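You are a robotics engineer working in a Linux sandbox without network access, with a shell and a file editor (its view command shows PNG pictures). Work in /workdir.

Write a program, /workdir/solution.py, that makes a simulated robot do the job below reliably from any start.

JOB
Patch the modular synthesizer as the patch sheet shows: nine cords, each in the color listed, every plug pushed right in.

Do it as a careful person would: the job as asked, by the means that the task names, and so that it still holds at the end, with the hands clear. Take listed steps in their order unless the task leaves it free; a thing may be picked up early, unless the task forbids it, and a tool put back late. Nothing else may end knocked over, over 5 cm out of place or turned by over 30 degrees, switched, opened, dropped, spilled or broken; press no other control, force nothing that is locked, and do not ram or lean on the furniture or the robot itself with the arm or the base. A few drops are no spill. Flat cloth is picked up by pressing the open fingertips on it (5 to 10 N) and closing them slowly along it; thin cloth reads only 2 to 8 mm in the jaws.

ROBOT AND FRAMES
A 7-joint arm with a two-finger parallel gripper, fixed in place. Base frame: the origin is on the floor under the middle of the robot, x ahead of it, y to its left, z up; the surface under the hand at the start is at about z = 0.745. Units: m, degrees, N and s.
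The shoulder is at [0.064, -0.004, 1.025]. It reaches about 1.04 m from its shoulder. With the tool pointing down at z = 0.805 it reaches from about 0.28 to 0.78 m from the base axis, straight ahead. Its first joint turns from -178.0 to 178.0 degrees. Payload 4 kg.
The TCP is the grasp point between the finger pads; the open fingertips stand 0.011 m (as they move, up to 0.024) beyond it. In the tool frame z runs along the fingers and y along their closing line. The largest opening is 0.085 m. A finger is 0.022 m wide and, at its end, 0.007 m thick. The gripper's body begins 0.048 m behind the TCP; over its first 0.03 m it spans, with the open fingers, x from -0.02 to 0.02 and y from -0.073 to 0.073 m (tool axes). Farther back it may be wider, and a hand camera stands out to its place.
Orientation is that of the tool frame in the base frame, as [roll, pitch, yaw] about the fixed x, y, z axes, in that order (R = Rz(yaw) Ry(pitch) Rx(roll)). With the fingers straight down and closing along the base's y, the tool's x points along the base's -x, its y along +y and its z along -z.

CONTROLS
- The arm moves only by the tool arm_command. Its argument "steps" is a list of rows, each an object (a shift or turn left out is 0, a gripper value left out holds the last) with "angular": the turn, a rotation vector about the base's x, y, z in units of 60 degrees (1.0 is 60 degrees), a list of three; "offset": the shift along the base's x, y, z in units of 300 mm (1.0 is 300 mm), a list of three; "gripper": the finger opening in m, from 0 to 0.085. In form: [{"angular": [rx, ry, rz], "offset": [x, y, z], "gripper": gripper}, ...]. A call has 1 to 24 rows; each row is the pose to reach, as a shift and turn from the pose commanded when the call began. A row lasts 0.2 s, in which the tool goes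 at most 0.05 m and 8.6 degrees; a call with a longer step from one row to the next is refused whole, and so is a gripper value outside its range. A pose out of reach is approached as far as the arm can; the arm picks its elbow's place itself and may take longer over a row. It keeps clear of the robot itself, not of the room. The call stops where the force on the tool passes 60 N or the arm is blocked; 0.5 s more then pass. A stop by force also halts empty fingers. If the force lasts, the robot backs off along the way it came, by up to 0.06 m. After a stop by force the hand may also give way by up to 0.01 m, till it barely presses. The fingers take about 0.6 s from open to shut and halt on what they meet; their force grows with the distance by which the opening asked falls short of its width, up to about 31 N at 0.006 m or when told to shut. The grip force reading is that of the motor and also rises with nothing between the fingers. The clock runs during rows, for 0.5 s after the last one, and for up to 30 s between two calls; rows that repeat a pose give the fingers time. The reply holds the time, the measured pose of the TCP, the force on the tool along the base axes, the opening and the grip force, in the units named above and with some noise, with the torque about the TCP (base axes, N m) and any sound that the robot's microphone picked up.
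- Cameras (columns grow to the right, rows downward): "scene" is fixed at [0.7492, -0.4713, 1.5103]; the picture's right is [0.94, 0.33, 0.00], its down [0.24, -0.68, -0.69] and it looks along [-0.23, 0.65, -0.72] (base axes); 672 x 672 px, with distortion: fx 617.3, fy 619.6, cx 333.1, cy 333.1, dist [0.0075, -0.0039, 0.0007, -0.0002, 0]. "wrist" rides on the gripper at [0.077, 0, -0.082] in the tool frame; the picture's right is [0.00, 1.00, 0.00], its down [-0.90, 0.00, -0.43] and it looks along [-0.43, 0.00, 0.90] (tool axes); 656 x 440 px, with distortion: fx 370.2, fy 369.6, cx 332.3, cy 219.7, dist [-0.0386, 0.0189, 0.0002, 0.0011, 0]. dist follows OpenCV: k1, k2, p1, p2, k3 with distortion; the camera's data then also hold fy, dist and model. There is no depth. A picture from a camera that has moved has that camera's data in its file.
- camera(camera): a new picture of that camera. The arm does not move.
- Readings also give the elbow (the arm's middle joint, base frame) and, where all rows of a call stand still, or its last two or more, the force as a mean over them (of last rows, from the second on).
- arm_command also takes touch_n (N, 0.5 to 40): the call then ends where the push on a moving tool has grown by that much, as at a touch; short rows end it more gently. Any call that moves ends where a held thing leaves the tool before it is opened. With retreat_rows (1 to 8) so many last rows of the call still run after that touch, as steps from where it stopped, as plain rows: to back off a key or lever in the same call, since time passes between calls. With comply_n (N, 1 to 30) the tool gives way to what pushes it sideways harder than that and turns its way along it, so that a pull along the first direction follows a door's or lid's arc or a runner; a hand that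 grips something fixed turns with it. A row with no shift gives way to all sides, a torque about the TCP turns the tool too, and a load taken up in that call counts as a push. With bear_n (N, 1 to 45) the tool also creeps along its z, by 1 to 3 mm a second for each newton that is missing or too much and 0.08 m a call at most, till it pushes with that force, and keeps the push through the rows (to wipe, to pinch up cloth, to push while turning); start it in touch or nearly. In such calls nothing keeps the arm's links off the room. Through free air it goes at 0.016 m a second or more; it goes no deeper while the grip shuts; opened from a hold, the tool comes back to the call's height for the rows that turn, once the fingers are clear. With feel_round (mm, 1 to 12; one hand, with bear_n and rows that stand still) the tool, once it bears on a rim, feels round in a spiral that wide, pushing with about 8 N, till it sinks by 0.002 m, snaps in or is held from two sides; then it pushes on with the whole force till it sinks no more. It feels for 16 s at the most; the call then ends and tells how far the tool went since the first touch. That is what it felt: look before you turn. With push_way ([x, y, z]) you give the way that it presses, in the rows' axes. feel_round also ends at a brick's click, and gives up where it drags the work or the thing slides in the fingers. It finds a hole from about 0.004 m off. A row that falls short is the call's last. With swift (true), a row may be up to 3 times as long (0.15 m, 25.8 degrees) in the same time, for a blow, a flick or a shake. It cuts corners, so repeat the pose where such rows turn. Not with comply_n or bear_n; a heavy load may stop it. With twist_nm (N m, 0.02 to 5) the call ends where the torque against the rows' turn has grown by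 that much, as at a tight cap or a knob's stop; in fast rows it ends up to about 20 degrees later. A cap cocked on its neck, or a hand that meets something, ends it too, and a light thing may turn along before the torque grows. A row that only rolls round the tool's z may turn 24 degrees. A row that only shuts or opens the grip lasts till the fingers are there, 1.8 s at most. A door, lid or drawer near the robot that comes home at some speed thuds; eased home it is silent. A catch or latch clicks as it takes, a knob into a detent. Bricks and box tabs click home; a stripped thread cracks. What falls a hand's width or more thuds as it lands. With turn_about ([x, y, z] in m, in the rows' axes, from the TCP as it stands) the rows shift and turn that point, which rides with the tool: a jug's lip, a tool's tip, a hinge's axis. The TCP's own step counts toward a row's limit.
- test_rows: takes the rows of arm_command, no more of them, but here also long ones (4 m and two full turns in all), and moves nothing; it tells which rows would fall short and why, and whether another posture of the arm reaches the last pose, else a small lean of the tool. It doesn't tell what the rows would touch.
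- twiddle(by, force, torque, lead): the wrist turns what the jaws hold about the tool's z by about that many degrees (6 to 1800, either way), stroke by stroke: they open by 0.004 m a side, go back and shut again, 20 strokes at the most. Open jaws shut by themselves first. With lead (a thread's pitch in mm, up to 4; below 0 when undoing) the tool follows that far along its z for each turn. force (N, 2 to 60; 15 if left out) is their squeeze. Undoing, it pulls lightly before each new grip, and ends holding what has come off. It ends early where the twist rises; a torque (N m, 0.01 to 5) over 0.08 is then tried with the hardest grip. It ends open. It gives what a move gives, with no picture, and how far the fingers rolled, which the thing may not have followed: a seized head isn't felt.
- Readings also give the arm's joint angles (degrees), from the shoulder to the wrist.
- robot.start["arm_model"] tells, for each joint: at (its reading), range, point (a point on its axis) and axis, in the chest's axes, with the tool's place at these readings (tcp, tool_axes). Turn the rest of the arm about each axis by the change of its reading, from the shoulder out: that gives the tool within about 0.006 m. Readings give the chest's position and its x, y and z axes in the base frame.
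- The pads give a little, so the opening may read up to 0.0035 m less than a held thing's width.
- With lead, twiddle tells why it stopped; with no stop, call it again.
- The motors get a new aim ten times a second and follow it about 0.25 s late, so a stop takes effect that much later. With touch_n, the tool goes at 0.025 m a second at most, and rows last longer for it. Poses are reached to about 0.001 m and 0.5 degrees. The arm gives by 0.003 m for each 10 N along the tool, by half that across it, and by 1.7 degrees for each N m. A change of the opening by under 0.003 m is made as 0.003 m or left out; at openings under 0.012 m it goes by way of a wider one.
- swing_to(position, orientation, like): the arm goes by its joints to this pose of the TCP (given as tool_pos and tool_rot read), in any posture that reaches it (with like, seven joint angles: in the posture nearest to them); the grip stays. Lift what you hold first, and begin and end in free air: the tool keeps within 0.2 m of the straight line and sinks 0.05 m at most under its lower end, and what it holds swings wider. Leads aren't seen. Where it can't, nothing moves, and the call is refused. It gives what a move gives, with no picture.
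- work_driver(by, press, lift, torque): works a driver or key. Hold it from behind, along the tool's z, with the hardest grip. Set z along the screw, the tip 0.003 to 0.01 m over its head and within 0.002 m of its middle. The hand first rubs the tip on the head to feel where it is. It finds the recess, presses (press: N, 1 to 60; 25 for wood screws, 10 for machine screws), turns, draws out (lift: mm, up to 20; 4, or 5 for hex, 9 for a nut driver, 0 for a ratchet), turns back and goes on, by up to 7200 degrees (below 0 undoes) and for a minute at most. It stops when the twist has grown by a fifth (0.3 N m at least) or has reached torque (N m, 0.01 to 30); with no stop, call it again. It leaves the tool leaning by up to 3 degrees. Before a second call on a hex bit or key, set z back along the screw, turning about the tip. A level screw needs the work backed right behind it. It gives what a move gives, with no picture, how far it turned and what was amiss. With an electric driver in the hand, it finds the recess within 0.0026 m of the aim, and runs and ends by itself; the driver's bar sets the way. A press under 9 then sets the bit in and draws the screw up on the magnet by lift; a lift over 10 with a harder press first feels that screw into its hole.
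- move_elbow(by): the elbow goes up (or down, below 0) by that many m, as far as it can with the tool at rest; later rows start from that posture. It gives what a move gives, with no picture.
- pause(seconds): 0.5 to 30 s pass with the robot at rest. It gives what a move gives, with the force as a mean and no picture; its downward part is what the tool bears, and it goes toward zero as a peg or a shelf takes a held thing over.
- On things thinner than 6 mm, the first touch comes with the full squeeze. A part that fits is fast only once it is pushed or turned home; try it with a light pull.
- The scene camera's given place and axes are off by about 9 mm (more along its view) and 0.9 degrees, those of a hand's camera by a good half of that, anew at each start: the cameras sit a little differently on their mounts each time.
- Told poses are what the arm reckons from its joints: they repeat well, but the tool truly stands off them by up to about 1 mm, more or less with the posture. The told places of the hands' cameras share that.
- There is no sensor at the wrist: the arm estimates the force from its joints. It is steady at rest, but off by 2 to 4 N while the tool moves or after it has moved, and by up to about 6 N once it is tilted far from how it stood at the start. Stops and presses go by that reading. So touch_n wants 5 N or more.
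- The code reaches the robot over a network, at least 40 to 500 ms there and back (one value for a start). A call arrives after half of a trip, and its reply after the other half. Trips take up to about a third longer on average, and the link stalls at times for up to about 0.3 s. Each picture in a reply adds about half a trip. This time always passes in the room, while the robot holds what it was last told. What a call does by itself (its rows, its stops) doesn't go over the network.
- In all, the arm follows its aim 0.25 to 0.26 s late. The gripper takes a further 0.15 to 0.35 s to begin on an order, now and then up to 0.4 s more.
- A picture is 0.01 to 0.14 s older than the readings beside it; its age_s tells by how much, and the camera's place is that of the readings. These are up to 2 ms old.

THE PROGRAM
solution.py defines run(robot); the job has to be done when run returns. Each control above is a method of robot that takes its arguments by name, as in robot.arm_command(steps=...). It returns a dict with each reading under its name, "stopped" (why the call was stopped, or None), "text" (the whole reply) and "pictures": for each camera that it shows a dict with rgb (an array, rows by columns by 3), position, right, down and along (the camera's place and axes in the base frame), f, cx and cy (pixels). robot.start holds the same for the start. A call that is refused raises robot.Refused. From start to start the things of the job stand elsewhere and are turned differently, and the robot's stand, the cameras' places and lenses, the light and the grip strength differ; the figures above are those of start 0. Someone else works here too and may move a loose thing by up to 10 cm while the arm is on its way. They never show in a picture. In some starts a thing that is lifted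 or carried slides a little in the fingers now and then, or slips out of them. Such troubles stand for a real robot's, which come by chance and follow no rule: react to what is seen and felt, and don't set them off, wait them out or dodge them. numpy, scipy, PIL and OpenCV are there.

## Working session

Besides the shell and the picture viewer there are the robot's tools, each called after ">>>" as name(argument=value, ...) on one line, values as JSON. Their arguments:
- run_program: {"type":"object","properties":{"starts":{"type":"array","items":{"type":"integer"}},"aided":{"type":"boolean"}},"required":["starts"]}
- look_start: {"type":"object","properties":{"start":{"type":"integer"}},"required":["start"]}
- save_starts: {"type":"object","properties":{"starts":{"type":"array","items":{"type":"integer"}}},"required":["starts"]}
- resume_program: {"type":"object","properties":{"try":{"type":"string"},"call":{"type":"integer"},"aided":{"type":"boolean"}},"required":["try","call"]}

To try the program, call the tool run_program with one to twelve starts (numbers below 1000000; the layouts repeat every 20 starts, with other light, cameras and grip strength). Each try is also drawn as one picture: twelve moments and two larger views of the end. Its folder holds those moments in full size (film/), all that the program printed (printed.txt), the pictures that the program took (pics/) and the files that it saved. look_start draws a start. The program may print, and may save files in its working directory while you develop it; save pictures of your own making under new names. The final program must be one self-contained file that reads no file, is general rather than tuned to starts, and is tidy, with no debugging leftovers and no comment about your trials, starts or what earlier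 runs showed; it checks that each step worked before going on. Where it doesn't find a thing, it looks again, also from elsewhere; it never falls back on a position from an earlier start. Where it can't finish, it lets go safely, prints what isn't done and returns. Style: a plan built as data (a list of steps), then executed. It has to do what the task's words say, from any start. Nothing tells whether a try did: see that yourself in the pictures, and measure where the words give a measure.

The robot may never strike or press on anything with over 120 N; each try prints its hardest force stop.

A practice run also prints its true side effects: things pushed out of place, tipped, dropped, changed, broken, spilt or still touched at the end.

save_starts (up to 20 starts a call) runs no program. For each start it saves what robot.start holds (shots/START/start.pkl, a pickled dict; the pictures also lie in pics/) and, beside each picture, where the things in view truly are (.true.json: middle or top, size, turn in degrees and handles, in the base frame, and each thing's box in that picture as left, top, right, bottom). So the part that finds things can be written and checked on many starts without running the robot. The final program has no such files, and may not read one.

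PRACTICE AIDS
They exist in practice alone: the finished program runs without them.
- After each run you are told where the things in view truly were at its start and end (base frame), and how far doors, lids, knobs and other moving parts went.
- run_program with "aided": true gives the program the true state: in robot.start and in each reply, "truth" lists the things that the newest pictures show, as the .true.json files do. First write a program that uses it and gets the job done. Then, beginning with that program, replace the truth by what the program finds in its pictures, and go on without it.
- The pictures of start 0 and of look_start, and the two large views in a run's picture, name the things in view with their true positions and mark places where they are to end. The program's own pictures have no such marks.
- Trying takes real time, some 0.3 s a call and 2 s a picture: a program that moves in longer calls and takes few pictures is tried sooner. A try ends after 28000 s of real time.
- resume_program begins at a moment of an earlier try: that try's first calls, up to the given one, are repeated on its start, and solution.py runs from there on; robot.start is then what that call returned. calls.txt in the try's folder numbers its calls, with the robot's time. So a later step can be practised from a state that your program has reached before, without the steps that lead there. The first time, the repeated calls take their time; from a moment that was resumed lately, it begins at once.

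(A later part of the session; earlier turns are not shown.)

>>> run_program(starts=[100,103,105,109,110,111,114,115,118,119,102,107])

```text
start 100: the program ran to its end; ended at 1997 s after 1750 calls; force stops 0; side effects: none; picture: runs/021_start100/film.png
truly, at the start (base frame, m): yellow synth cord middle [0.27, 0.367, 0.747]; yellow synth plug middle [0.295, 0.274, 0.75], turned 25.0 degrees; yellow synth plug middle [0.326, 0.29, 0.75], turned 112.0 degrees; yellow synth cord middle [0.453, 0.229, 0.748]; yellow synth plug middle [0.529, 0.167, 0.75], turned 75.0 degrees; yellow synth plug middle [0.538, 0.202, 0.75], turned -106.0 degrees; yellow synth cord middle [0.819, -0.081, 0.748]; yellow synth plug middle [0.734, -0.036, 0.75], turned 52.0 degrees; yellow synth plug middle [0.756, -0.008, 0.75], turned -132.0 degrees; blue synth cord middle [0.372, 0.238, 0.748]; blue synth plug middle [0.427, 0.162, 0.75], turned -133.0 degrees; blue synth plug middle [0.451, 0.188, 0.75], turned 45.0 degrees; blue synth cord middle [0.771, -0.142, 0.747]; blue synth plug middle [0.692, -0.088, 0.75], turned 132.0 degrees; blue synth plug middle [0.718, -0.063, 0.75], turned 120.0 degrees; blue synth cord middle [0.361, 0.526, 0.748]
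truly, at the end (base frame, m): yellow synth cord middle [0.657, 0.301, 0.885]; yellow synth plug middle [0.588, 0.34, 0.806], turned -142.0 degrees; yellow synth plug middle [0.686, 0.229, 0.805], turned -135.0 degrees; yellow synth cord middle [0.591, 0.397, 0.828]; yellow synth plug middle [0.543, 0.391, 0.806], turned -157.0 degrees; yellow synth plug middle [0.57, 0.361, 0.806], turned -165.0 degrees; yellow synth cord middle [0.581, 0.332, 0.83]; yellow synth plug middle [0.515, 0.366, 0.805], turned 55.0 degrees; yellow synth plug middle [0.606, 0.32, 0.806], turned -7.0 degrees; blue synth cord middle [0.729, 0.196, 0.886]; blue synth plug middle [0.657, 0.204, 0.806], turned -132.0 degrees; blue synth plug middle [0.766, 0.138, 0.805], turned -118.0 degrees; blue synth cord middle [0.685, 0.257, 0.832]; blue synth plug middle [0.624, 0.3, 0.805], turned 43.0 degrees; blue synth plug middle [0.73, 0.178, 0.805], turned 15.0 degrees; blue synth cord middle [0.59, 0.285, 0.823]
join CLOCK: BEAT and STEPS: CLOCK in yellow: the plug has moved in the fingers
join TONE: RAMP and FILTER: IN in red: the cord had to be laid anew
join CLOCK: BAR and WOBBLE: RESET in yellow: a cord had to be laid clear first
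join STEPS: PITCH and TONE: PITCH in blue: the plug slipped from the fingers
join STEPS: PITCH and TONE: PITCH in blue: the cord had to be laid anew
join STEPS: PITCH and TONE: PITCH in blue: the free end had to be laid out anew
join STEPS: PITCH and TONE: PITCH in blue: the fingers did not get hold
join STEPS: PITCH and TONE: PITCH in blue: the fingers did not get hold
join STEPS: PITCH and TONE: PITCH in blue: the plug does not come out
all nine cords are patched

start 103: the program ran to its end; ended at 1718 s after 1250 calls; force stops 0; side effects: none; picture: runs/021_start103/film.png
truly, at the start (base frame, m): yellow synth cord middle [0.391, -0.208, 0.747]; yellow synth plug middle [0.297, -0.226, 0.75], turned 79.0 degrees; yellow synth plug middle [0.31, -0.26, 0.75], turned 36.0 degrees; yellow synth cord middle [0.312, -0.37, 0.748]; yellow synth plug middle [0.223, -0.405, 0.75], turned -56.0 degrees; yellow synth plug middle [0.242, -0.436, 0.75], turned -57.0 degrees; yellow synth cord middle [-0.032, -0.715, 0.747]; yellow synth plug middle [0.001, -0.625, 0.75], turned -2.0 degrees; yellow synth plug middle [0.032, -0.644, 0.75], turned 72.0 degrees; blue synth cord middle [0.257, -0.28, 0.747]; blue synth plug middle [0.184, -0.321, 0.75], turned 142.0 degrees; blue synth plug middle [0.213, -0.343, 0.75], turned -38.0 degrees; blue synth cord middle [-0.111, -0.64, 0.748]; blue synth plug middle [-0.068, -0.554, 0.75], turned 134.0 degrees; blue synth plug middle [-0.039, -0.576, 0.75], turned -37.0 degrees; blue synth cord middle [0.558, -0.32, 0.748]
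truly, at the end (base frame, m): yellow synth cord middle [0.328, -0.549, 0.869]; yellow synth plug middle [0.255, -0.582, 0.805], turned 142.0 degrees; yellow synth plug middle [0.361, -0.477, 0.805], turned 151.0 degrees; yellow synth cord middle [0.409, -0.472, 0.889]; yellow synth plug middle [0.409, -0.43, 0.805], turned 109.0 degrees; yellow synth plug middle [0.38, -0.458, 0.805], turned 129.0 degrees; yellow synth cord middle [0.337, -0.463, 0.822]; yellow synth plug middle [0.382, -0.403, 0.805], turned -85.0 degrees; yellow synth plug middle [0.341, -0.496, 0.805], turned -113.0 degrees; blue synth cord middle [0.273, -0.542, 0.833]; blue synth plug middle [0.207, -0.629, 0.805], turned 136.0 degrees; blue synth plug middle [0.322, -0.515, 0.806], turned 139.0 degrees; blue synth cord middle [0.219, -0.623, 0.889]; blue synth plug middle [0.169, -0.667, 0.805], turned -35.0 degrees; blue synth plug middle [0.228, -0.555, 0.805], turned -45.0 degrees; blue synth cord middle [0.36, -0.49, 0.868]
join WOBBLE: SINE and FILTER: SWEEP in blue: the free end had to be laid out anew
all nine cords are patched

start 105: the program ran to its end; ended at 1703 s after 1169 calls; force stops 0; side effects: none; picture: runs/021_start105/film.png
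truly, at the start (base frame, m): yellow synth cord middle [0.17, 0.442, 0.748]; yellow synth plug middle [0.237, 0.373, 0.75], turned 58.0 degrees; yellow synth plug middle [0.257, 0.402, 0.75], turned -127.0 degrees; yellow synth cord middle [0.36, 0.379, 0.748]; yellow synth plug middle [0.426, 0.31, 0.75], turned 53.0 degrees; yellow synth plug middle [0.445, 0.337, 0.75], turned 54.0 degrees; yellow synth cord middle [0.772, 0.042, 0.748]; yellow synth plug middle [0.712, 0.117, 0.75], turned 29.0 degrees; yellow synth plug middle [0.743, 0.134, 0.75], turned -158.0 degrees; blue synth cord middle [0.306, 0.366, 0.749]; blue synth plug middle [0.327, 0.27, 0.75], turned -160.0 degrees; blue synth plug middle [0.357, 0.287, 0.75], turned -157.0 degrees; blue synth cord middle [0.662, -0.046, 0.748]; blue synth plug middle [0.572, -0.012, 0.75], turned 60.0 degrees; blue synth plug middle [0.591, 0.019, 0.75], turned 59.0 degrees; blue synth cord middle [0.27, 0.649, 0.748]
truly, at the end (base frame, m): yellow synth cord middle [0.462, 0.557, 0.864]; yellow synth plug middle [0.449, 0.524, 0.805], turned -161.0 degrees; yellow synth plug middle [0.478, 0.496, 0.805], turned -21.0 degrees; yellow synth cord middle [0.567, 0.441, 0.871]; yellow synth plug middle [0.602, 0.372, 0.806], turned -130.0 degrees; yellow synth plug middle [0.497, 0.477, 0.805], turned -122.0 degrees; yellow synth cord middle [0.499, 0.488, 0.834]; yellow synth plug middle [0.422, 0.498, 0.805], turned 50.0 degrees; yellow synth plug middle [0.516, 0.458, 0.805], turned -21.0 degrees; blue synth cord middle [0.617, 0.404, 0.877]; blue synth plug middle [0.535, 0.439, 0.805], turned -145.0 degrees; blue synth plug middle [0.649, 0.324, 0.805], turned -125.0 degrees; blue synth cord middle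 [0.647, 0.338, 0.886]; blue synth plug middle [0.688, 0.286, 0.805], turned 42.0 degrees; blue synth plug middle [0.575, 0.345, 0.805], turned 44.0 degrees; blue synth cord middle [0.507, 0.468, 0.875]
all nine cords are patched

start 109: the program ran to its end; ended at 1890 s after 1356 calls; force stops 0; side effects: none; picture: runs/021_start109/film.png
truly, at the start (base frame, m): yellow synth cord middle [0.224, 0.257, 0.749]; yellow synth plug middle [0.289, 0.186, 0.75], turned 27.0 degrees; yellow synth plug middle [0.318, 0.227, 0.75], turned 60.0 degrees; yellow synth cord middle [0.347, 0.254, 0.748]; yellow synth plug middle [0.429, 0.205, 0.75], turned 77.0 degrees; yellow synth plug middle [0.442, 0.239, 0.75], turned 71.0 degrees; yellow synth cord middle [0.817, -0.169, 0.748]; yellow synth plug middle [0.764, -0.092, 0.75], turned 25.0 degrees; yellow synth plug middle [0.783, -0.08, 0.75], turned -152.0 degrees; blue synth cord middle [0.286, 0.198, 0.748]; blue synth plug middle [0.374, 0.153, 0.75], turned -106.0 degrees; blue synth plug middle [0.379, 0.189, 0.75], turned 68.0 degrees; blue synth cord middle [0.729, -0.161, 0.748]; blue synth plug middle [0.64, -0.123, 0.75], turned 80.0 degrees; blue synth plug middle [0.662, -0.095, 0.75], turned -25.0 degrees; blue synth cord middle [0.334, 0.493, 0.748]
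truly, at the end (base frame, m): yellow synth cord middle [0.62, 0.214, 0.82]; yellow synth plug middle [0.681, 0.172, 0.805], turned -138.0 degrees; yellow synth plug middle [0.58, 0.281, 0.806], turned -129.0 degrees; yellow synth cord middle [0.56, 0.363, 0.856]; yellow synth plug middle [0.534, 0.33, 0.805], turned -155.0 degrees; yellow synth plug middle [0.561, 0.301, 0.806], turned -54.0 degrees; yellow synth cord middle [0.568, 0.263, 0.822]; yellow synth plug middle [0.506, 0.305, 0.805], turned 1.0 degrees; yellow synth plug middle [0.598, 0.261, 0.805], turned -39.0 degrees; blue synth cord middle [0.727, 0.139, 0.871]; blue synth plug middle [0.763, 0.083, 0.805], turned -140.0 degrees; blue synth plug middle [0.653, 0.146, 0.805], turned -140.0 degrees; blue synth cord middle [0.689, 0.199, 0.883]; blue synth plug middle [0.726, 0.122, 0.805], turned 41.0 degrees; blue synth plug middle [0.616, 0.241, 0.806], turned 38.0 degrees; blue synth cord middle [0.607, 0.226, 0.828]
join LEVEL: IN and FILTER: OUT in red: the plug has moved in the fingers
join CLOCK: BAR and WOBBLE: RESET in yellow: a cord had to be laid clear first
all nine cords are patched

start 110: the program ran to its end; ended at 2570 s after 1652 calls; force stops 0; side effects: none; picture: runs/021_start110/film.png
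truly, at the start (base frame, m): yellow synth cord middle [0.19, 0.509, 0.748]; yellow synth plug middle [0.216, 0.417, 0.75], turned 29.0 degrees; yellow synth plug middle [0.249, 0.433, 0.75], turned 27.0 degrees; yellow synth cord middle [0.448, 0.405, 0.748]; yellow synth plug middle [0.494, 0.321, 0.75], turned -162.0 degrees; yellow synth plug middle [0.522, 0.343, 0.75], turned 41.0 degrees; yellow synth cord middle [0.806, 0.06, 0.747]; yellow synth plug middle [0.714, 0.091, 0.75], turned 155.0 degrees; yellow synth plug middle [0.733, 0.123, 0.75], turned 140.0 degrees; blue synth cord middle [0.368, 0.459, 0.748]; blue synth plug middle [0.417, 0.375, 0.75], turned -140.0 degrees; blue synth plug middle [0.444, 0.401, 0.75], turned -93.0 degrees; blue synth cord middle [0.721, -0.011, 0.748]; blue synth plug middle [0.644, 0.046, 0.75], turned 44.0 degrees; blue synth plug middle [0.67, 0.07, 0.75], turned 43.0 degrees; blue synth cord middle [0.332, 0.704, 0.748]
truly, at the end (base frame, m): yellow synth cord middle [0.506, 0.561, 0.874]; yellow synth plug middle [0.497, 0.512, 0.806], turned -151.0 degrees; yellow synth plug middle [0.468, 0.539, 0.805], turned -137.0 degrees; yellow synth cord middle [0.499, 0.514, 0.877]; yellow synth plug middle [0.442, 0.511, 0.806], turned -155.0 degrees; yellow synth plug middle [0.537, 0.475, 0.805], turned -27.0 degrees; yellow synth cord middle [0.537, 0.434, 0.848]; yellow synth plug middle [0.517, 0.493, 0.805], turned -114.0 degrees; yellow synth plug middle [0.626, 0.392, 0.805], turned -145.0 degrees; blue synth cord middle [0.61, 0.398, 0.83]; blue synth plug middle [0.557, 0.457, 0.805], turned -128.0 degrees; blue synth plug middle [0.676, 0.346, 0.806], turned -90.0 degrees; blue synth cord middle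 [0.681, 0.344, 0.832]; blue synth plug middle [0.6, 0.364, 0.805], turned 50.0 degrees; blue synth plug middle [0.715, 0.31, 0.805], turned -3.0 degrees; blue synth cord middle [0.523, 0.489, 0.873]
join TONE: RAMP and FILTER: IN in red: the fingers did not get hold
join STEPS: GATE and SHAPE: GATE in yellow: a cord had to be laid clear first
join STEPS: GATE and SHAPE: GATE in yellow: the arm could not carry the plug all the way
join STEPS: GATE and SHAPE: GATE in yellow: the cord had to be laid anew
join CLOCK: BAR and WOBBLE: RESET in yellow: the fingers did not get hold
join CLOCK: BAR and WOBBLE: RESET in yellow: the lead is no longer where it was
join CLOCK: BAR and WOBBLE: RESET in yellow: a cord had to be laid clear first
join CLOCK: BAR and WOBBLE: RESET in yellow: a cord had to be laid clear first
join SHAPE: OUT and LEVEL: GAIN in blue: the plug is no longer where it was
join STEPS: PITCH and TONE: PITCH in blue: the plug is no longer where it was
join STEPS: PITCH and TONE: PITCH in blue: a cord had to be laid clear first
join LEVEL: OUT and MAIN: IN in red: the free end had to be laid out anew
join LEVEL: OUT and MAIN: IN in red: the free end had to be laid out anew
all nine cords are patched

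start 111: the program ran to its end; ended at 1863 s after 1284 calls; force stops 0; side effects: none; picture: runs/021_start111/film.png
truly, at the start (base frame, m): yellow synth cord middle [0.15, 0.423, 0.748]; yellow synth plug middle [0.194, 0.339, 0.75], turned -142.0 degrees; yellow synth plug middle [0.223, 0.36, 0.75], turned 41.0 degrees; yellow synth cord middle [0.347, 0.324, 0.748]; yellow synth plug middle [0.381, 0.235, 0.75], turned 34.0 degrees; yellow synth plug middle [0.412, 0.254, 0.75], turned 33.0 degrees; yellow synth cord middle [0.708, -0.06, 0.748]; yellow synth plug middle [0.633, 0.001, 0.75], turned 41.0 degrees; yellow synth plug middle [0.661, 0.024, 0.75], turned -143.0 degrees; blue synth cord middle [0.29, 0.259, 0.748]; blue synth plug middle [0.326, 0.17, 0.75], turned -148.0 degrees; blue synth plug middle [0.356, 0.19, 0.75], turned 33.0 degrees; blue synth cord middle [0.63, -0.051, 0.747]; blue synth plug middle [0.542, -0.029, 0.75], turned -106.0 degrees; blue synth plug middle [0.55, 0.006, 0.75], turned -168.0 degrees; blue synth cord middle [0.204, 0.551, 0.748]
truly, at the end (base frame, m): yellow synth cord middle [0.556, 0.373, 0.855]; yellow synth plug middle [0.585, 0.297, 0.805], turned -127.0 degrees; yellow synth plug middle [0.478, 0.4, 0.805], turned -123.0 degrees; yellow synth cord middle [0.478, 0.42, 0.829]; yellow synth plug middle [0.459, 0.419, 0.805], turned -141.0 degrees; yellow synth plug middle [0.43, 0.447, 0.806], turned -138.0 degrees; yellow synth cord middle [0.477, 0.386, 0.837]; yellow synth plug middle [0.403, 0.42, 0.805], turned 25.0 degrees; yellow synth plug middle [0.498, 0.381, 0.806], turned -27.0 degrees; blue synth cord middle [0.595, 0.326, 0.864]; blue synth plug middle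 [0.633, 0.25, 0.805], turned -128.0 degrees; blue synth plug middle [0.517, 0.362, 0.806], turned -138.0 degrees; blue synth cord middle [0.63, 0.266, 0.884]; blue synth plug middle [0.672, 0.212, 0.806], turned 125.0 degrees; blue synth plug middle [0.558, 0.269, 0.805], turned 55.0 degrees; blue synth cord middle [0.509, 0.4, 0.861]
join CLOCK: BEAT and STEPS: CLOCK in yellow: the arm could not carry the plug all the way
join SHAPE: OUT and LEVEL: GAIN in blue: the pin has met no jack, so the plug has turned in the fingers
join LEVEL: OUT and MAIN: IN in red: the free end had to be laid out anew
all nine cords are patched

start 114: the program ran to its end; ended at 1801 s after 1080 calls; force stops 0; side effects: none; picture: runs/021_start114/film.png
truly, at the start (base frame, m): yellow synth cord middle [0.102, 0.541, 0.749]; yellow synth plug middle [0.133, 0.452, 0.75], turned -13.0 degrees; yellow synth plug middle [0.166, 0.468, 0.75], turned -36.0 degrees; yellow synth cord middle [0.268, 0.42, 0.749]; yellow synth plug middle [0.321, 0.341, 0.75], turned -136.0 degrees; yellow synth plug middle [0.347, 0.365, 0.75], turned -93.0 degrees; yellow synth cord middle [0.687, 0.039, 0.748]; yellow synth plug middle [0.622, 0.111, 0.75], turned 32.0 degrees; yellow synth plug middle [0.653, 0.129, 0.75], turned -154.0 degrees; blue synth cord middle [0.34, 0.368, 0.748]; blue synth plug middle [0.387, 0.283, 0.75], turned -141.0 degrees; blue synth plug middle [0.415, 0.306, 0.75], turned 40.0 degrees; blue synth cord middle [0.65, -0.043, 0.748]; blue synth plug middle [0.565, 0.002, 0.75], turned 53.0 degrees; blue synth plug middle [0.588, 0.03, 0.75], turned 51.0 degrees; blue synth cord middle [0.212, 0.649, 0.748]
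truly, at the end (base frame, m): yellow synth cord middle [0.417, 0.536, 0.87]; yellow synth plug middle [0.403, 0.488, 0.805], turned -163.0 degrees; yellow synth plug middle [0.374, 0.516, 0.805], turned -150.0 degrees; yellow synth cord middle [0.414, 0.502, 0.865]; yellow synth plug middle [0.441, 0.451, 0.805], turned -177.0 degrees; yellow synth plug middle [0.347, 0.489, 0.805], turned -156.0 degrees; yellow synth cord middle [0.499, 0.438, 0.882]; yellow synth plug middle [0.529, 0.366, 0.805], turned 44.0 degrees; yellow synth plug middle [0.422, 0.469, 0.805], turned 37.0 degrees; blue synth cord middle [0.563, 0.336, 0.872]; blue synth plug middle [0.503, 0.339, 0.806], turned -132.0 degrees; blue synth plug middle [0.616, 0.282, 0.805], turned -64.0 degrees; blue synth cord middle [0.542, 0.396, 0.879]; blue synth plug middle [0.577, 0.319, 0.805], turned 52.0 degrees; blue synth plug middle [0.461, 0.432, 0.805], turned 29.0 degrees; blue synth cord middle [0.427, 0.459, 0.877]
all nine cords are patched

start 115: the program ran to its end; ended at 1627 s after 1385 calls; force stops 0; side effects: none; picture: runs/021_start115/film.png
truly, at the start (base frame, m): yellow synth cord middle [0.287, 0.459, 0.748]; yellow synth plug middle [0.315, 0.367, 0.75], turned 30.0 degrees; yellow synth plug middle [0.347, 0.384, 0.75], turned 29.0 degrees; yellow synth cord middle [0.464, 0.383, 0.748]; yellow synth plug middle [0.498, 0.294, 0.75], turned 34.0 degrees; yellow synth plug middle [0.529, 0.313, 0.75], turned 33.0 degrees; yellow synth cord middle [0.813, -0.011, 0.748]; yellow synth plug middle [0.751, 0.063, 0.75], turned 29.0 degrees; yellow synth plug middle [0.782, 0.081, 0.75], turned -157.0 degrees; blue synth cord middle [0.402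, 0.291, 0.748]; blue synth plug middle [0.46, 0.214, 0.75], turned -133.0 degrees; blue synth plug middle [0.484, 0.241, 0.75], turned 48.0 degrees; blue synth cord middle [0.732, -0.051, 0.747]; blue synth plug middle [0.636, -0.006, 0.75], turned 112.0 degrees; blue synth plug middle [0.72, 0.052, 0.75], turned 20.0 degrees; blue synth cord middle [0.33, 0.658, 0.748]
truly, at the end (base frame, m): yellow synth cord middle [0.616, 0.412, 0.842]; yellow synth plug middle [0.66, 0.349, 0.805], turned -139.0 degrees; yellow synth plug middle [0.559, 0.459, 0.806], turned -144.0 degrees; yellow synth cord middle [0.558, 0.513, 0.886]; yellow synth plug middle [0.514, 0.509, 0.805], turned -134.0 degrees; yellow synth plug middle [0.541, 0.479, 0.805], turned -147.0 degrees; yellow synth cord middle [0.564, 0.475, 0.834]; yellow synth plug middle [0.486, 0.483, 0.805], turned 57.0 degrees; yellow synth plug middle [0.577, 0.439, 0.805], turned -26.0 degrees; blue synth cord middle [0.676, 0.378, 0.83]; blue synth plug middle [0.705, 0.3, 0.805], turned -168.0 degrees; blue synth plug middle [0.596, 0.419, 0.806], turned -122.0 degrees; blue synth cord middle [0.701, 0.316, 0.886]; blue synth plug middle [0.742, 0.26, 0.805], turned 58.0 degrees; blue synth plug middle [0.632, 0.324, 0.806], turned 45.0 degrees; blue synth cord middle [0.577, 0.453, 0.87]
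join CLOCK: BAR and WOBBLE: RESET in yellow: a cord had to be laid clear first
all nine cords are patched

start 118: the program ran to its end; ended at 1920 s after 1142 calls; force stops 0; side effects: none; picture: runs/021_start118/film.png
truly, at the start (base frame, m): yellow synth cord middle [0.174, 0.454, 0.747]; yellow synth plug middle [0.234, 0.38, 0.75], turned 127.0 degrees; yellow synth plug middle [0.258, 0.408, 0.75], turned 150.0 degrees; yellow synth cord middle [0.351, 0.356, 0.748]; yellow synth plug middle [0.415, 0.283, 0.75], turned 56.0 degrees; yellow synth plug middle [0.435, 0.312, 0.75], turned 55.0 degrees; yellow synth cord middle [0.712, -0.044, 0.748]; yellow synth plug middle [0.67, 0.042, 0.75], turned 16.0 degrees; yellow synth plug middle [0.704, 0.052, 0.75], turned -171.0 degrees; blue synth cord middle [0.275, 0.358, 0.748]; blue synth plug middle [0.312, 0.304, 0.75], turned 24.0 degrees; blue synth plug middle [0.345, 0.319, 0.75], turned -34.0 degrees; blue synth cord middle [0.603, -0.071, 0.747]; blue synth plug middle [0.556, 0.012, 0.75], turned 18.0 degrees; blue synth plug middle [0.59, 0.024, 0.75], turned 19.0 degrees; blue synth cord middle [0.258, 0.549, 0.748]
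truly, at the end (base frame, m): yellow synth cord middle [0.583, 0.388, 0.868]; yellow synth plug middle [0.621, 0.321, 0.805], turned -124.0 degrees; yellow synth plug middle [0.51, 0.419, 0.805], turned -138.0 degrees; yellow synth cord middle [0.49, 0.443, 0.88]; yellow synth plug middle [0.434, 0.436, 0.806], turned -122.0 degrees; yellow synth plug middle [0.53, 0.401, 0.805], turned -48.0 degrees; yellow synth cord middle [0.499, 0.471, 0.891]; yellow synth plug middle [0.49, 0.437, 0.806], turned 51.0 degrees; yellow synth plug middle [0.459, 0.464, 0.806], turned 47.0 degrees; blue synth cord middle [0.663, 0.253, 0.824]; blue synth plug middle [0.712, 0.24, 0.805], turned -103.0 degrees; blue synth plug middle [0.596, 0.292, 0.805], turned -143.0 degrees; blue synth cord middle [0.629, 0.35, 0.881]; blue synth plug middle [0.672, 0.276, 0.805], turned 55.0 degrees; blue synth plug middle [0.55, 0.384, 0.805], turned 44.0 degrees; blue synth cord middle [0.517, 0.414, 0.877]
all nine cords are patched

start 119: the program ran to its end; ended at 1467 s after 1097 calls; force stops 0; side effects: none; picture: runs/021_start119/film.png
truly, at the start (base frame, m): yellow synth cord middle [0.23, 0.335, 0.748]; yellow synth plug middle [0.283, 0.255, 0.75], turned 46.0 degrees; yellow synth plug middle [0.309, 0.28, 0.75], turned 45.0 degrees; yellow synth cord middle [0.434, 0.221, 0.748]; yellow synth plug middle [0.479, 0.136, 0.75], turned 40.0 degrees; yellow synth plug middle [0.507, 0.158, 0.75], turned 39.0 degrees; yellow synth cord middle [0.847, -0.156, 0.748]; yellow synth plug middle [0.783, -0.084, 0.75], turned 31.0 degrees; yellow synth plug middle [0.814, -0.066, 0.75], turned -156.0 degrees; blue synth cord middle [0.354, 0.159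, 0.748]; blue synth plug middle [0.405, 0.077, 0.75], turned -138.0 degrees; blue synth plug middle [0.432, 0.102, 0.75], turned 43.0 degrees; blue synth cord middle [0.752, -0.137, 0.748]; blue synth plug middle [0.674, -0.081, 0.75], turned 46.0 degrees; blue synth plug middle [0.7, -0.056, 0.75], turned 44.0 degrees; blue synth cord middle [0.408, 0.503, 0.748]
truly, at the end (base frame, m): yellow synth cord middle [0.625, 0.231, 0.828]; yellow synth plug middle [0.577, 0.287, 0.806], turned -120.0 degrees; yellow synth plug middle [0.673, 0.173, 0.806], turned -100.0 degrees; yellow synth cord middle [0.576, 0.353, 0.876]; yellow synth plug middle [0.56, 0.308, 0.805], turned -161.0 degrees; yellow synth plug middle [0.534, 0.339, 0.806], turned -139.0 degrees; yellow synth cord middle [0.564, 0.331, 0.86]; yellow synth plug middle [0.595, 0.267, 0.805], turned 148.0 degrees; yellow synth plug middle [0.505, 0.315, 0.805], turned -9.0 degrees; blue synth cord middle [0.704, 0.202, 0.842]; blue synth plug middle [0.716, 0.122, 0.806], turned -135.0 degrees; blue synth plug middle [0.612, 0.246, 0.805], turned -150.0 degrees; blue synth cord middle [0.719, 0.143, 0.865]; blue synth plug middle [0.644, 0.149, 0.806], turned 61.0 degrees; blue synth plug middle [0.75, 0.08, 0.805], turned 46.0 degrees; blue synth cord middle [0.608, 0.284, 0.862]
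join CLOCK: BAR and WOBBLE: RESET in yellow: a cord had to be laid clear first
all nine cords are patched

start 102: the program ran to its end; ended at 2387 s after 1478 calls; force stops 0; side effects: none; picture: runs/021_start102/film.png
truly, at the start (base frame, m): yellow synth cord middle [0.14, 0.385, 0.748]; yellow synth plug middle [0.217, 0.328, 0.75], turned 66.0 degrees; yellow synth plug middle [0.233, 0.36, 0.75], turned 65.0 degrees; yellow synth cord middle [0.408, 0.259, 0.748]; yellow synth plug middle [0.468, 0.184, 0.75], turned 51.0 degrees; yellow synth plug middle [0.491, 0.211, 0.75], turned 50.0 degrees; yellow synth cord middle [0.817, -0.095, 0.748]; yellow synth plug middle [0.733, -0.048, 0.75], turned 50.0 degrees; yellow synth plug middle [0.756, -0.02, 0.75], turned -137.0 degrees; blue synth cord middle [0.285, 0.229, 0.748]; blue synth plug middle [0.335, 0.147, 0.75], turned -139.0 degrees; blue synth plug middle [0.362, 0.171, 0.75], turned 42.0 degrees; blue synth cord middle [0.724, -0.182, 0.748]; blue synth plug middle [0.665, -0.107, 0.75], turned 29.0 degrees; blue synth plug middle [0.697, -0.09, 0.75], turned 27.0 degrees; blue synth cord middle [0.319, 0.52, 0.748]
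truly, at the end (base frame, m): yellow synth cord middle [0.484, 0.411, 0.83]; yellow synth plug middle [0.459, 0.381, 0.805], turned -157.0 degrees; yellow synth plug middle [0.491, 0.356, 0.806], turned -96.0 degrees; yellow synth cord middle [0.556, 0.288, 0.827]; yellow synth plug middle [0.512, 0.34, 0.806], turned -82.0 degrees; yellow synth plug middle [0.629, 0.247, 0.805], turned -57.0 degrees; yellow synth cord middle [0.498, 0.371, 0.883]; yellow synth plug middle [0.533, 0.323, 0.805], turned 62.0 degrees; yellow synth plug middle [0.435, 0.352, 0.805], turned 17.0 degrees; blue synth cord middle [0.546, 0.335, 0.842]; blue synth plug middle [0.576, 0.289, 0.806], turned -163.0 degrees; blue synth plug middle [0.478, 0.318, 0.805], turned -85.0 degrees; blue synth cord middle [0.689, 0.214, 0.85]; blue synth plug middle [0.605, 0.218, 0.805], turned 74.0 degrees; blue synth plug middle [0.724, 0.172, 0.806], turned -5.0 degrees; blue synth cord middle [0.635, 0.278, 0.865]
join CLOCK: BEAT and STEPS: CLOCK in yellow: the cord had to be laid anew
join CLOCK: BEAT and STEPS: CLOCK in yellow: the cord had to be laid anew
join CLOCK: BEAT and STEPS: CLOCK in yellow: the fingers did not get hold
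join STEPS: GATE and SHAPE: GATE in yellow: the pin has met no jack, so the plug has turned in the fingers
join STEPS: GATE and SHAPE: GATE in yellow: the fingers did not get hold
join LEVEL: IN and FILTER: OUT in red: the cord had to be laid anew
join LEVEL: IN and FILTER: OUT in red: the free end had to be laid out anew
join CLOCK: BAR and WOBBLE: RESET in yellow: a cord had to be laid clear first
all nine cords are patched

start 107: the program ran to its end; ended at 1894 s after 1489 calls; force stops 0; side effects: none; picture: runs/021_start107/film.png
truly, at the start (base frame, m): yellow synth cord middle [0.163, 0.472, 0.748]; yellow synth plug middle [0.224, 0.398, 0.75], turned 52.0 degrees; yellow synth plug middle [0.247, 0.426, 0.75], turned 51.0 degrees; yellow synth cord middle [0.362, 0.455, 0.748]; yellow synth plug middle [0.404, 0.369, 0.75], turned 39.0 degrees; yellow synth plug middle [0.433, 0.39, 0.75], turned 37.0 degrees; yellow synth cord middle [0.711, 0.008, 0.749]; yellow synth plug middle [0.654, 0.085, 0.75], turned 24.0 degrees; yellow synth plug middle [0.685, 0.1, 0.75], turned 25.0 degrees; blue synth cord middle [0.267, 0.337, 0.748]; blue synth plug middle [0.337, 0.272, 0.75], turned -123.0 degrees; blue synth plug middle [0.357, 0.302, 0.75], turned 58.0 degrees; blue synth cord middle [0.725, -0.038, 0.748]; blue synth plug middle [0.629, -0.035, 0.75], turned 75.0 degrees; blue synth plug middle [0.638, 0.002, 0.751], turned -65.0 degrees; blue synth cord middle [0.313, 0.703, 0.748]
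truly, at the end (base frame, m): yellow synth cord middle [0.575, 0.428, 0.869]; yellow synth plug middle [0.607, 0.358, 0.806], turned -129.0 degrees; yellow synth plug middle [0.504, 0.465, 0.806], turned -140.0 degrees; yellow synth cord middle [0.507, 0.503, 0.885]; yellow synth plug middle [0.457, 0.514, 0.805], turned -121.0 degrees; yellow synth plug middle [0.485, 0.484, 0.805], turned -135.0 degrees; yellow synth cord middle [0.501, 0.493, 0.883]; yellow synth plug middle [0.523, 0.445, 0.805], turned 58.0 degrees; yellow synth plug middle [0.43, 0.487, 0.805], turned 54.0 degrees; blue synth cord middle [0.57, 0.359, 0.828]; blue synth plug middle [0.541, 0.426, 0.805], turned -130.0 degrees; blue synth plug middle [0.654, 0.309, 0.805], turned -77.0 degrees; blue synth cord middle [0.662, 0.317, 0.847]; blue synth plug middle [0.58, 0.331, 0.806], turned 46.0 degrees; blue synth plug middle [0.691, 0.27, 0.805], turned -27.0 degrees; blue synth cord middle [0.524, 0.462, 0.874]
join TONE: RAMP and FILTER: IN in red: the free end had to be laid out anew
join TONE: RAMP and FILTER: IN in red: the cord had to be laid anew
join STEPS: PITCH and TONE: PITCH in blue: a cord had to be laid clear first
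join LEVEL: OUT and MAIN: IN in red: a cord had to be laid clear first
all nine cords are patched
```

```bash
cd /workdir; cmp solution.py dev/final_021.py && echo "solution.py is the file that ran"; ls runs/021_start100; ls runs/021_start100/pics | tail -8; ls runs/021_start100/film; tail -n 12 runs/021_start100/printed.txt | cut -c1-200; tail -n 8 runs/021_start100/calls.txt | cut -c1-200
```

```text
solution.py is the file that ran
calls.txt
film
film.png
pics
printed.txt
solution.py
967_wrist.json
967_wrist.png
969_wrist.json
969_wrist.png
995_wrist.json
995_wrist.png
998_wrist.json
998_wrist.png
00_0s.png
01_48s.png
02_106s.png
03_183s.png
04_288s.png
05_450s.png
06_695s.png
07_857s.png
08_1055s.png
09_1301s.png
10_1689s.png
11_1997s.png
join CLOCK: BEAT and STEPS: CLOCK in yellow: the plug has moved in the fingers
join TONE: RAMP and FILTER: IN in red: the cord had to be laid anew
join CLOCK: BAR and WOBBLE: RESET in yellow: a cord had to be laid clear first
join STEPS: PITCH and TONE: PITCH in blue: the plug slipped from the fingers
join STEPS: PITCH and TONE: PITCH in blue: the cord had to be laid anew
join STEPS: PITCH and TONE: PITCH in blue: the free end had to be laid out anew
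join STEPS: PITCH and TONE: PITCH in blue: the fingers did not get hold
join STEPS: PITCH and TONE: PITCH in blue: the fingers did not get hold
join STEPS: PITCH and TONE: PITCH in blue: the plug does not come out
all nine cords are patched
1743 1987.3 s arm_command
1744 1991.0 s arm_command
1745 1991.1 s camera
1746 1993.3 s arm_command
1747 1993.4 s camera
1748 1995.6 s arm_command
1749 1995.7 s camera
1750 1997.2 s arm_command
```

View /workdir/runs/021_start100/film.png

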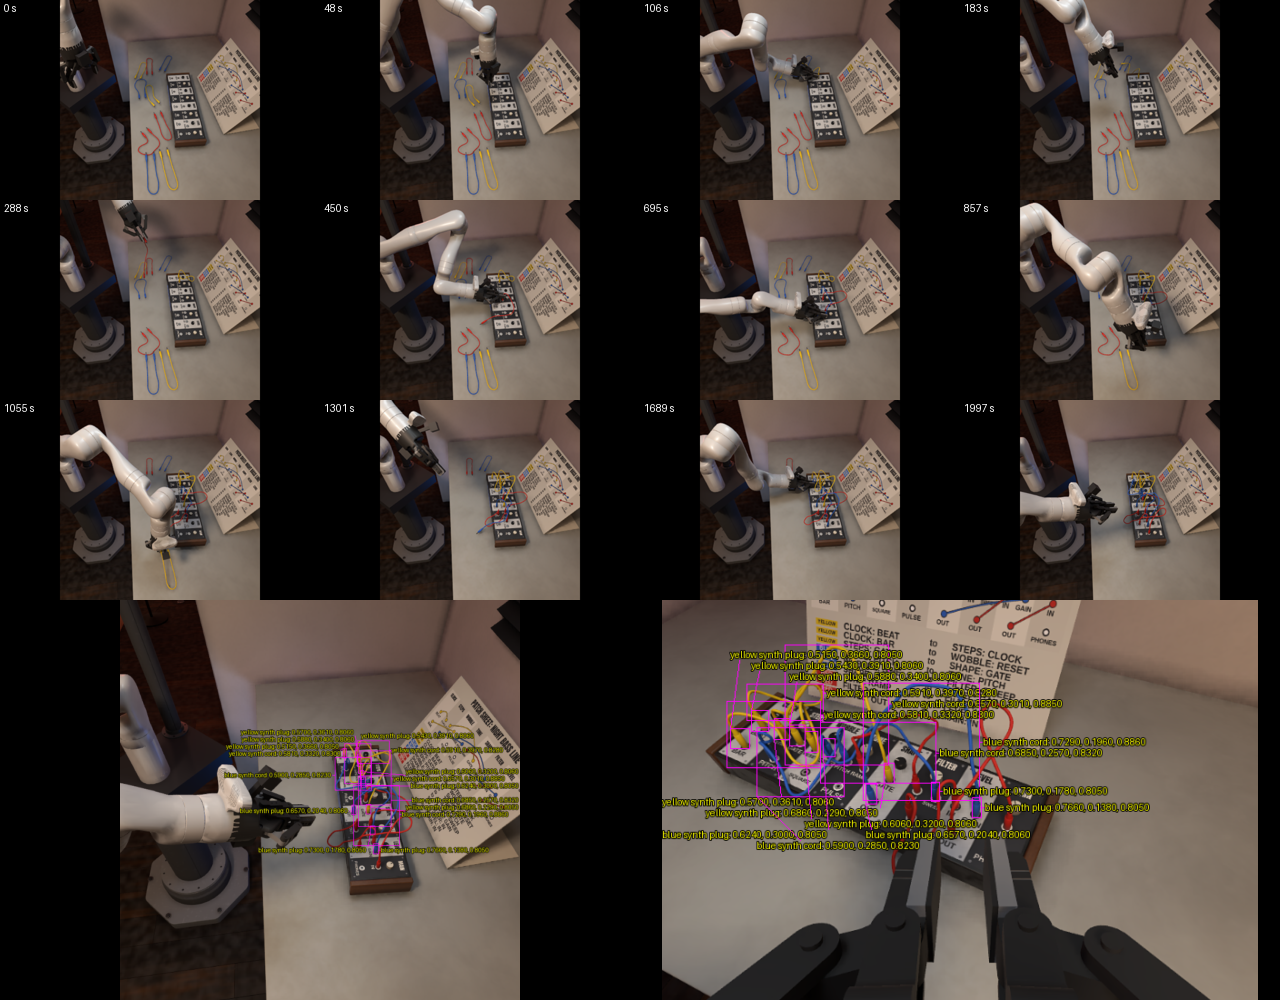

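```bash
cd /workdir/dev; cat > endf.py <<'E'
import sys,glob,os,cv2,numpy as np
run=int(sys.argv[1]); ims=[]
for s in sys.argv[3:]:
    fs=sorted(glob.glob(f'/workdir/runs/{run:03d}_start{s}/pics/*_wrist.png'),key=lambda f:int(os.path.basename(f).split('_')[0]))[-3:]
    im=np.hstack([cv2.imread(f)[:340] for f in fs])
    im=(255*(im/255.)**.8).astype('uint8'); cv2.putText(im,s+' '+' '.join(os.path.basename(f).split('_')[0] for f in fs),(5,25),0,.7,(255,255,255),2); ims.append(im)
cv2.imwrite(f'/workdir/v/{sys.argv[2]}.png',np.vstack(ims))
E
python endf.py 21 a 100 103 105 109; python endf.py 21 b 110 111 114 115; python endf.py 21 c 118 119 102 107
```

```text
(no output)
```

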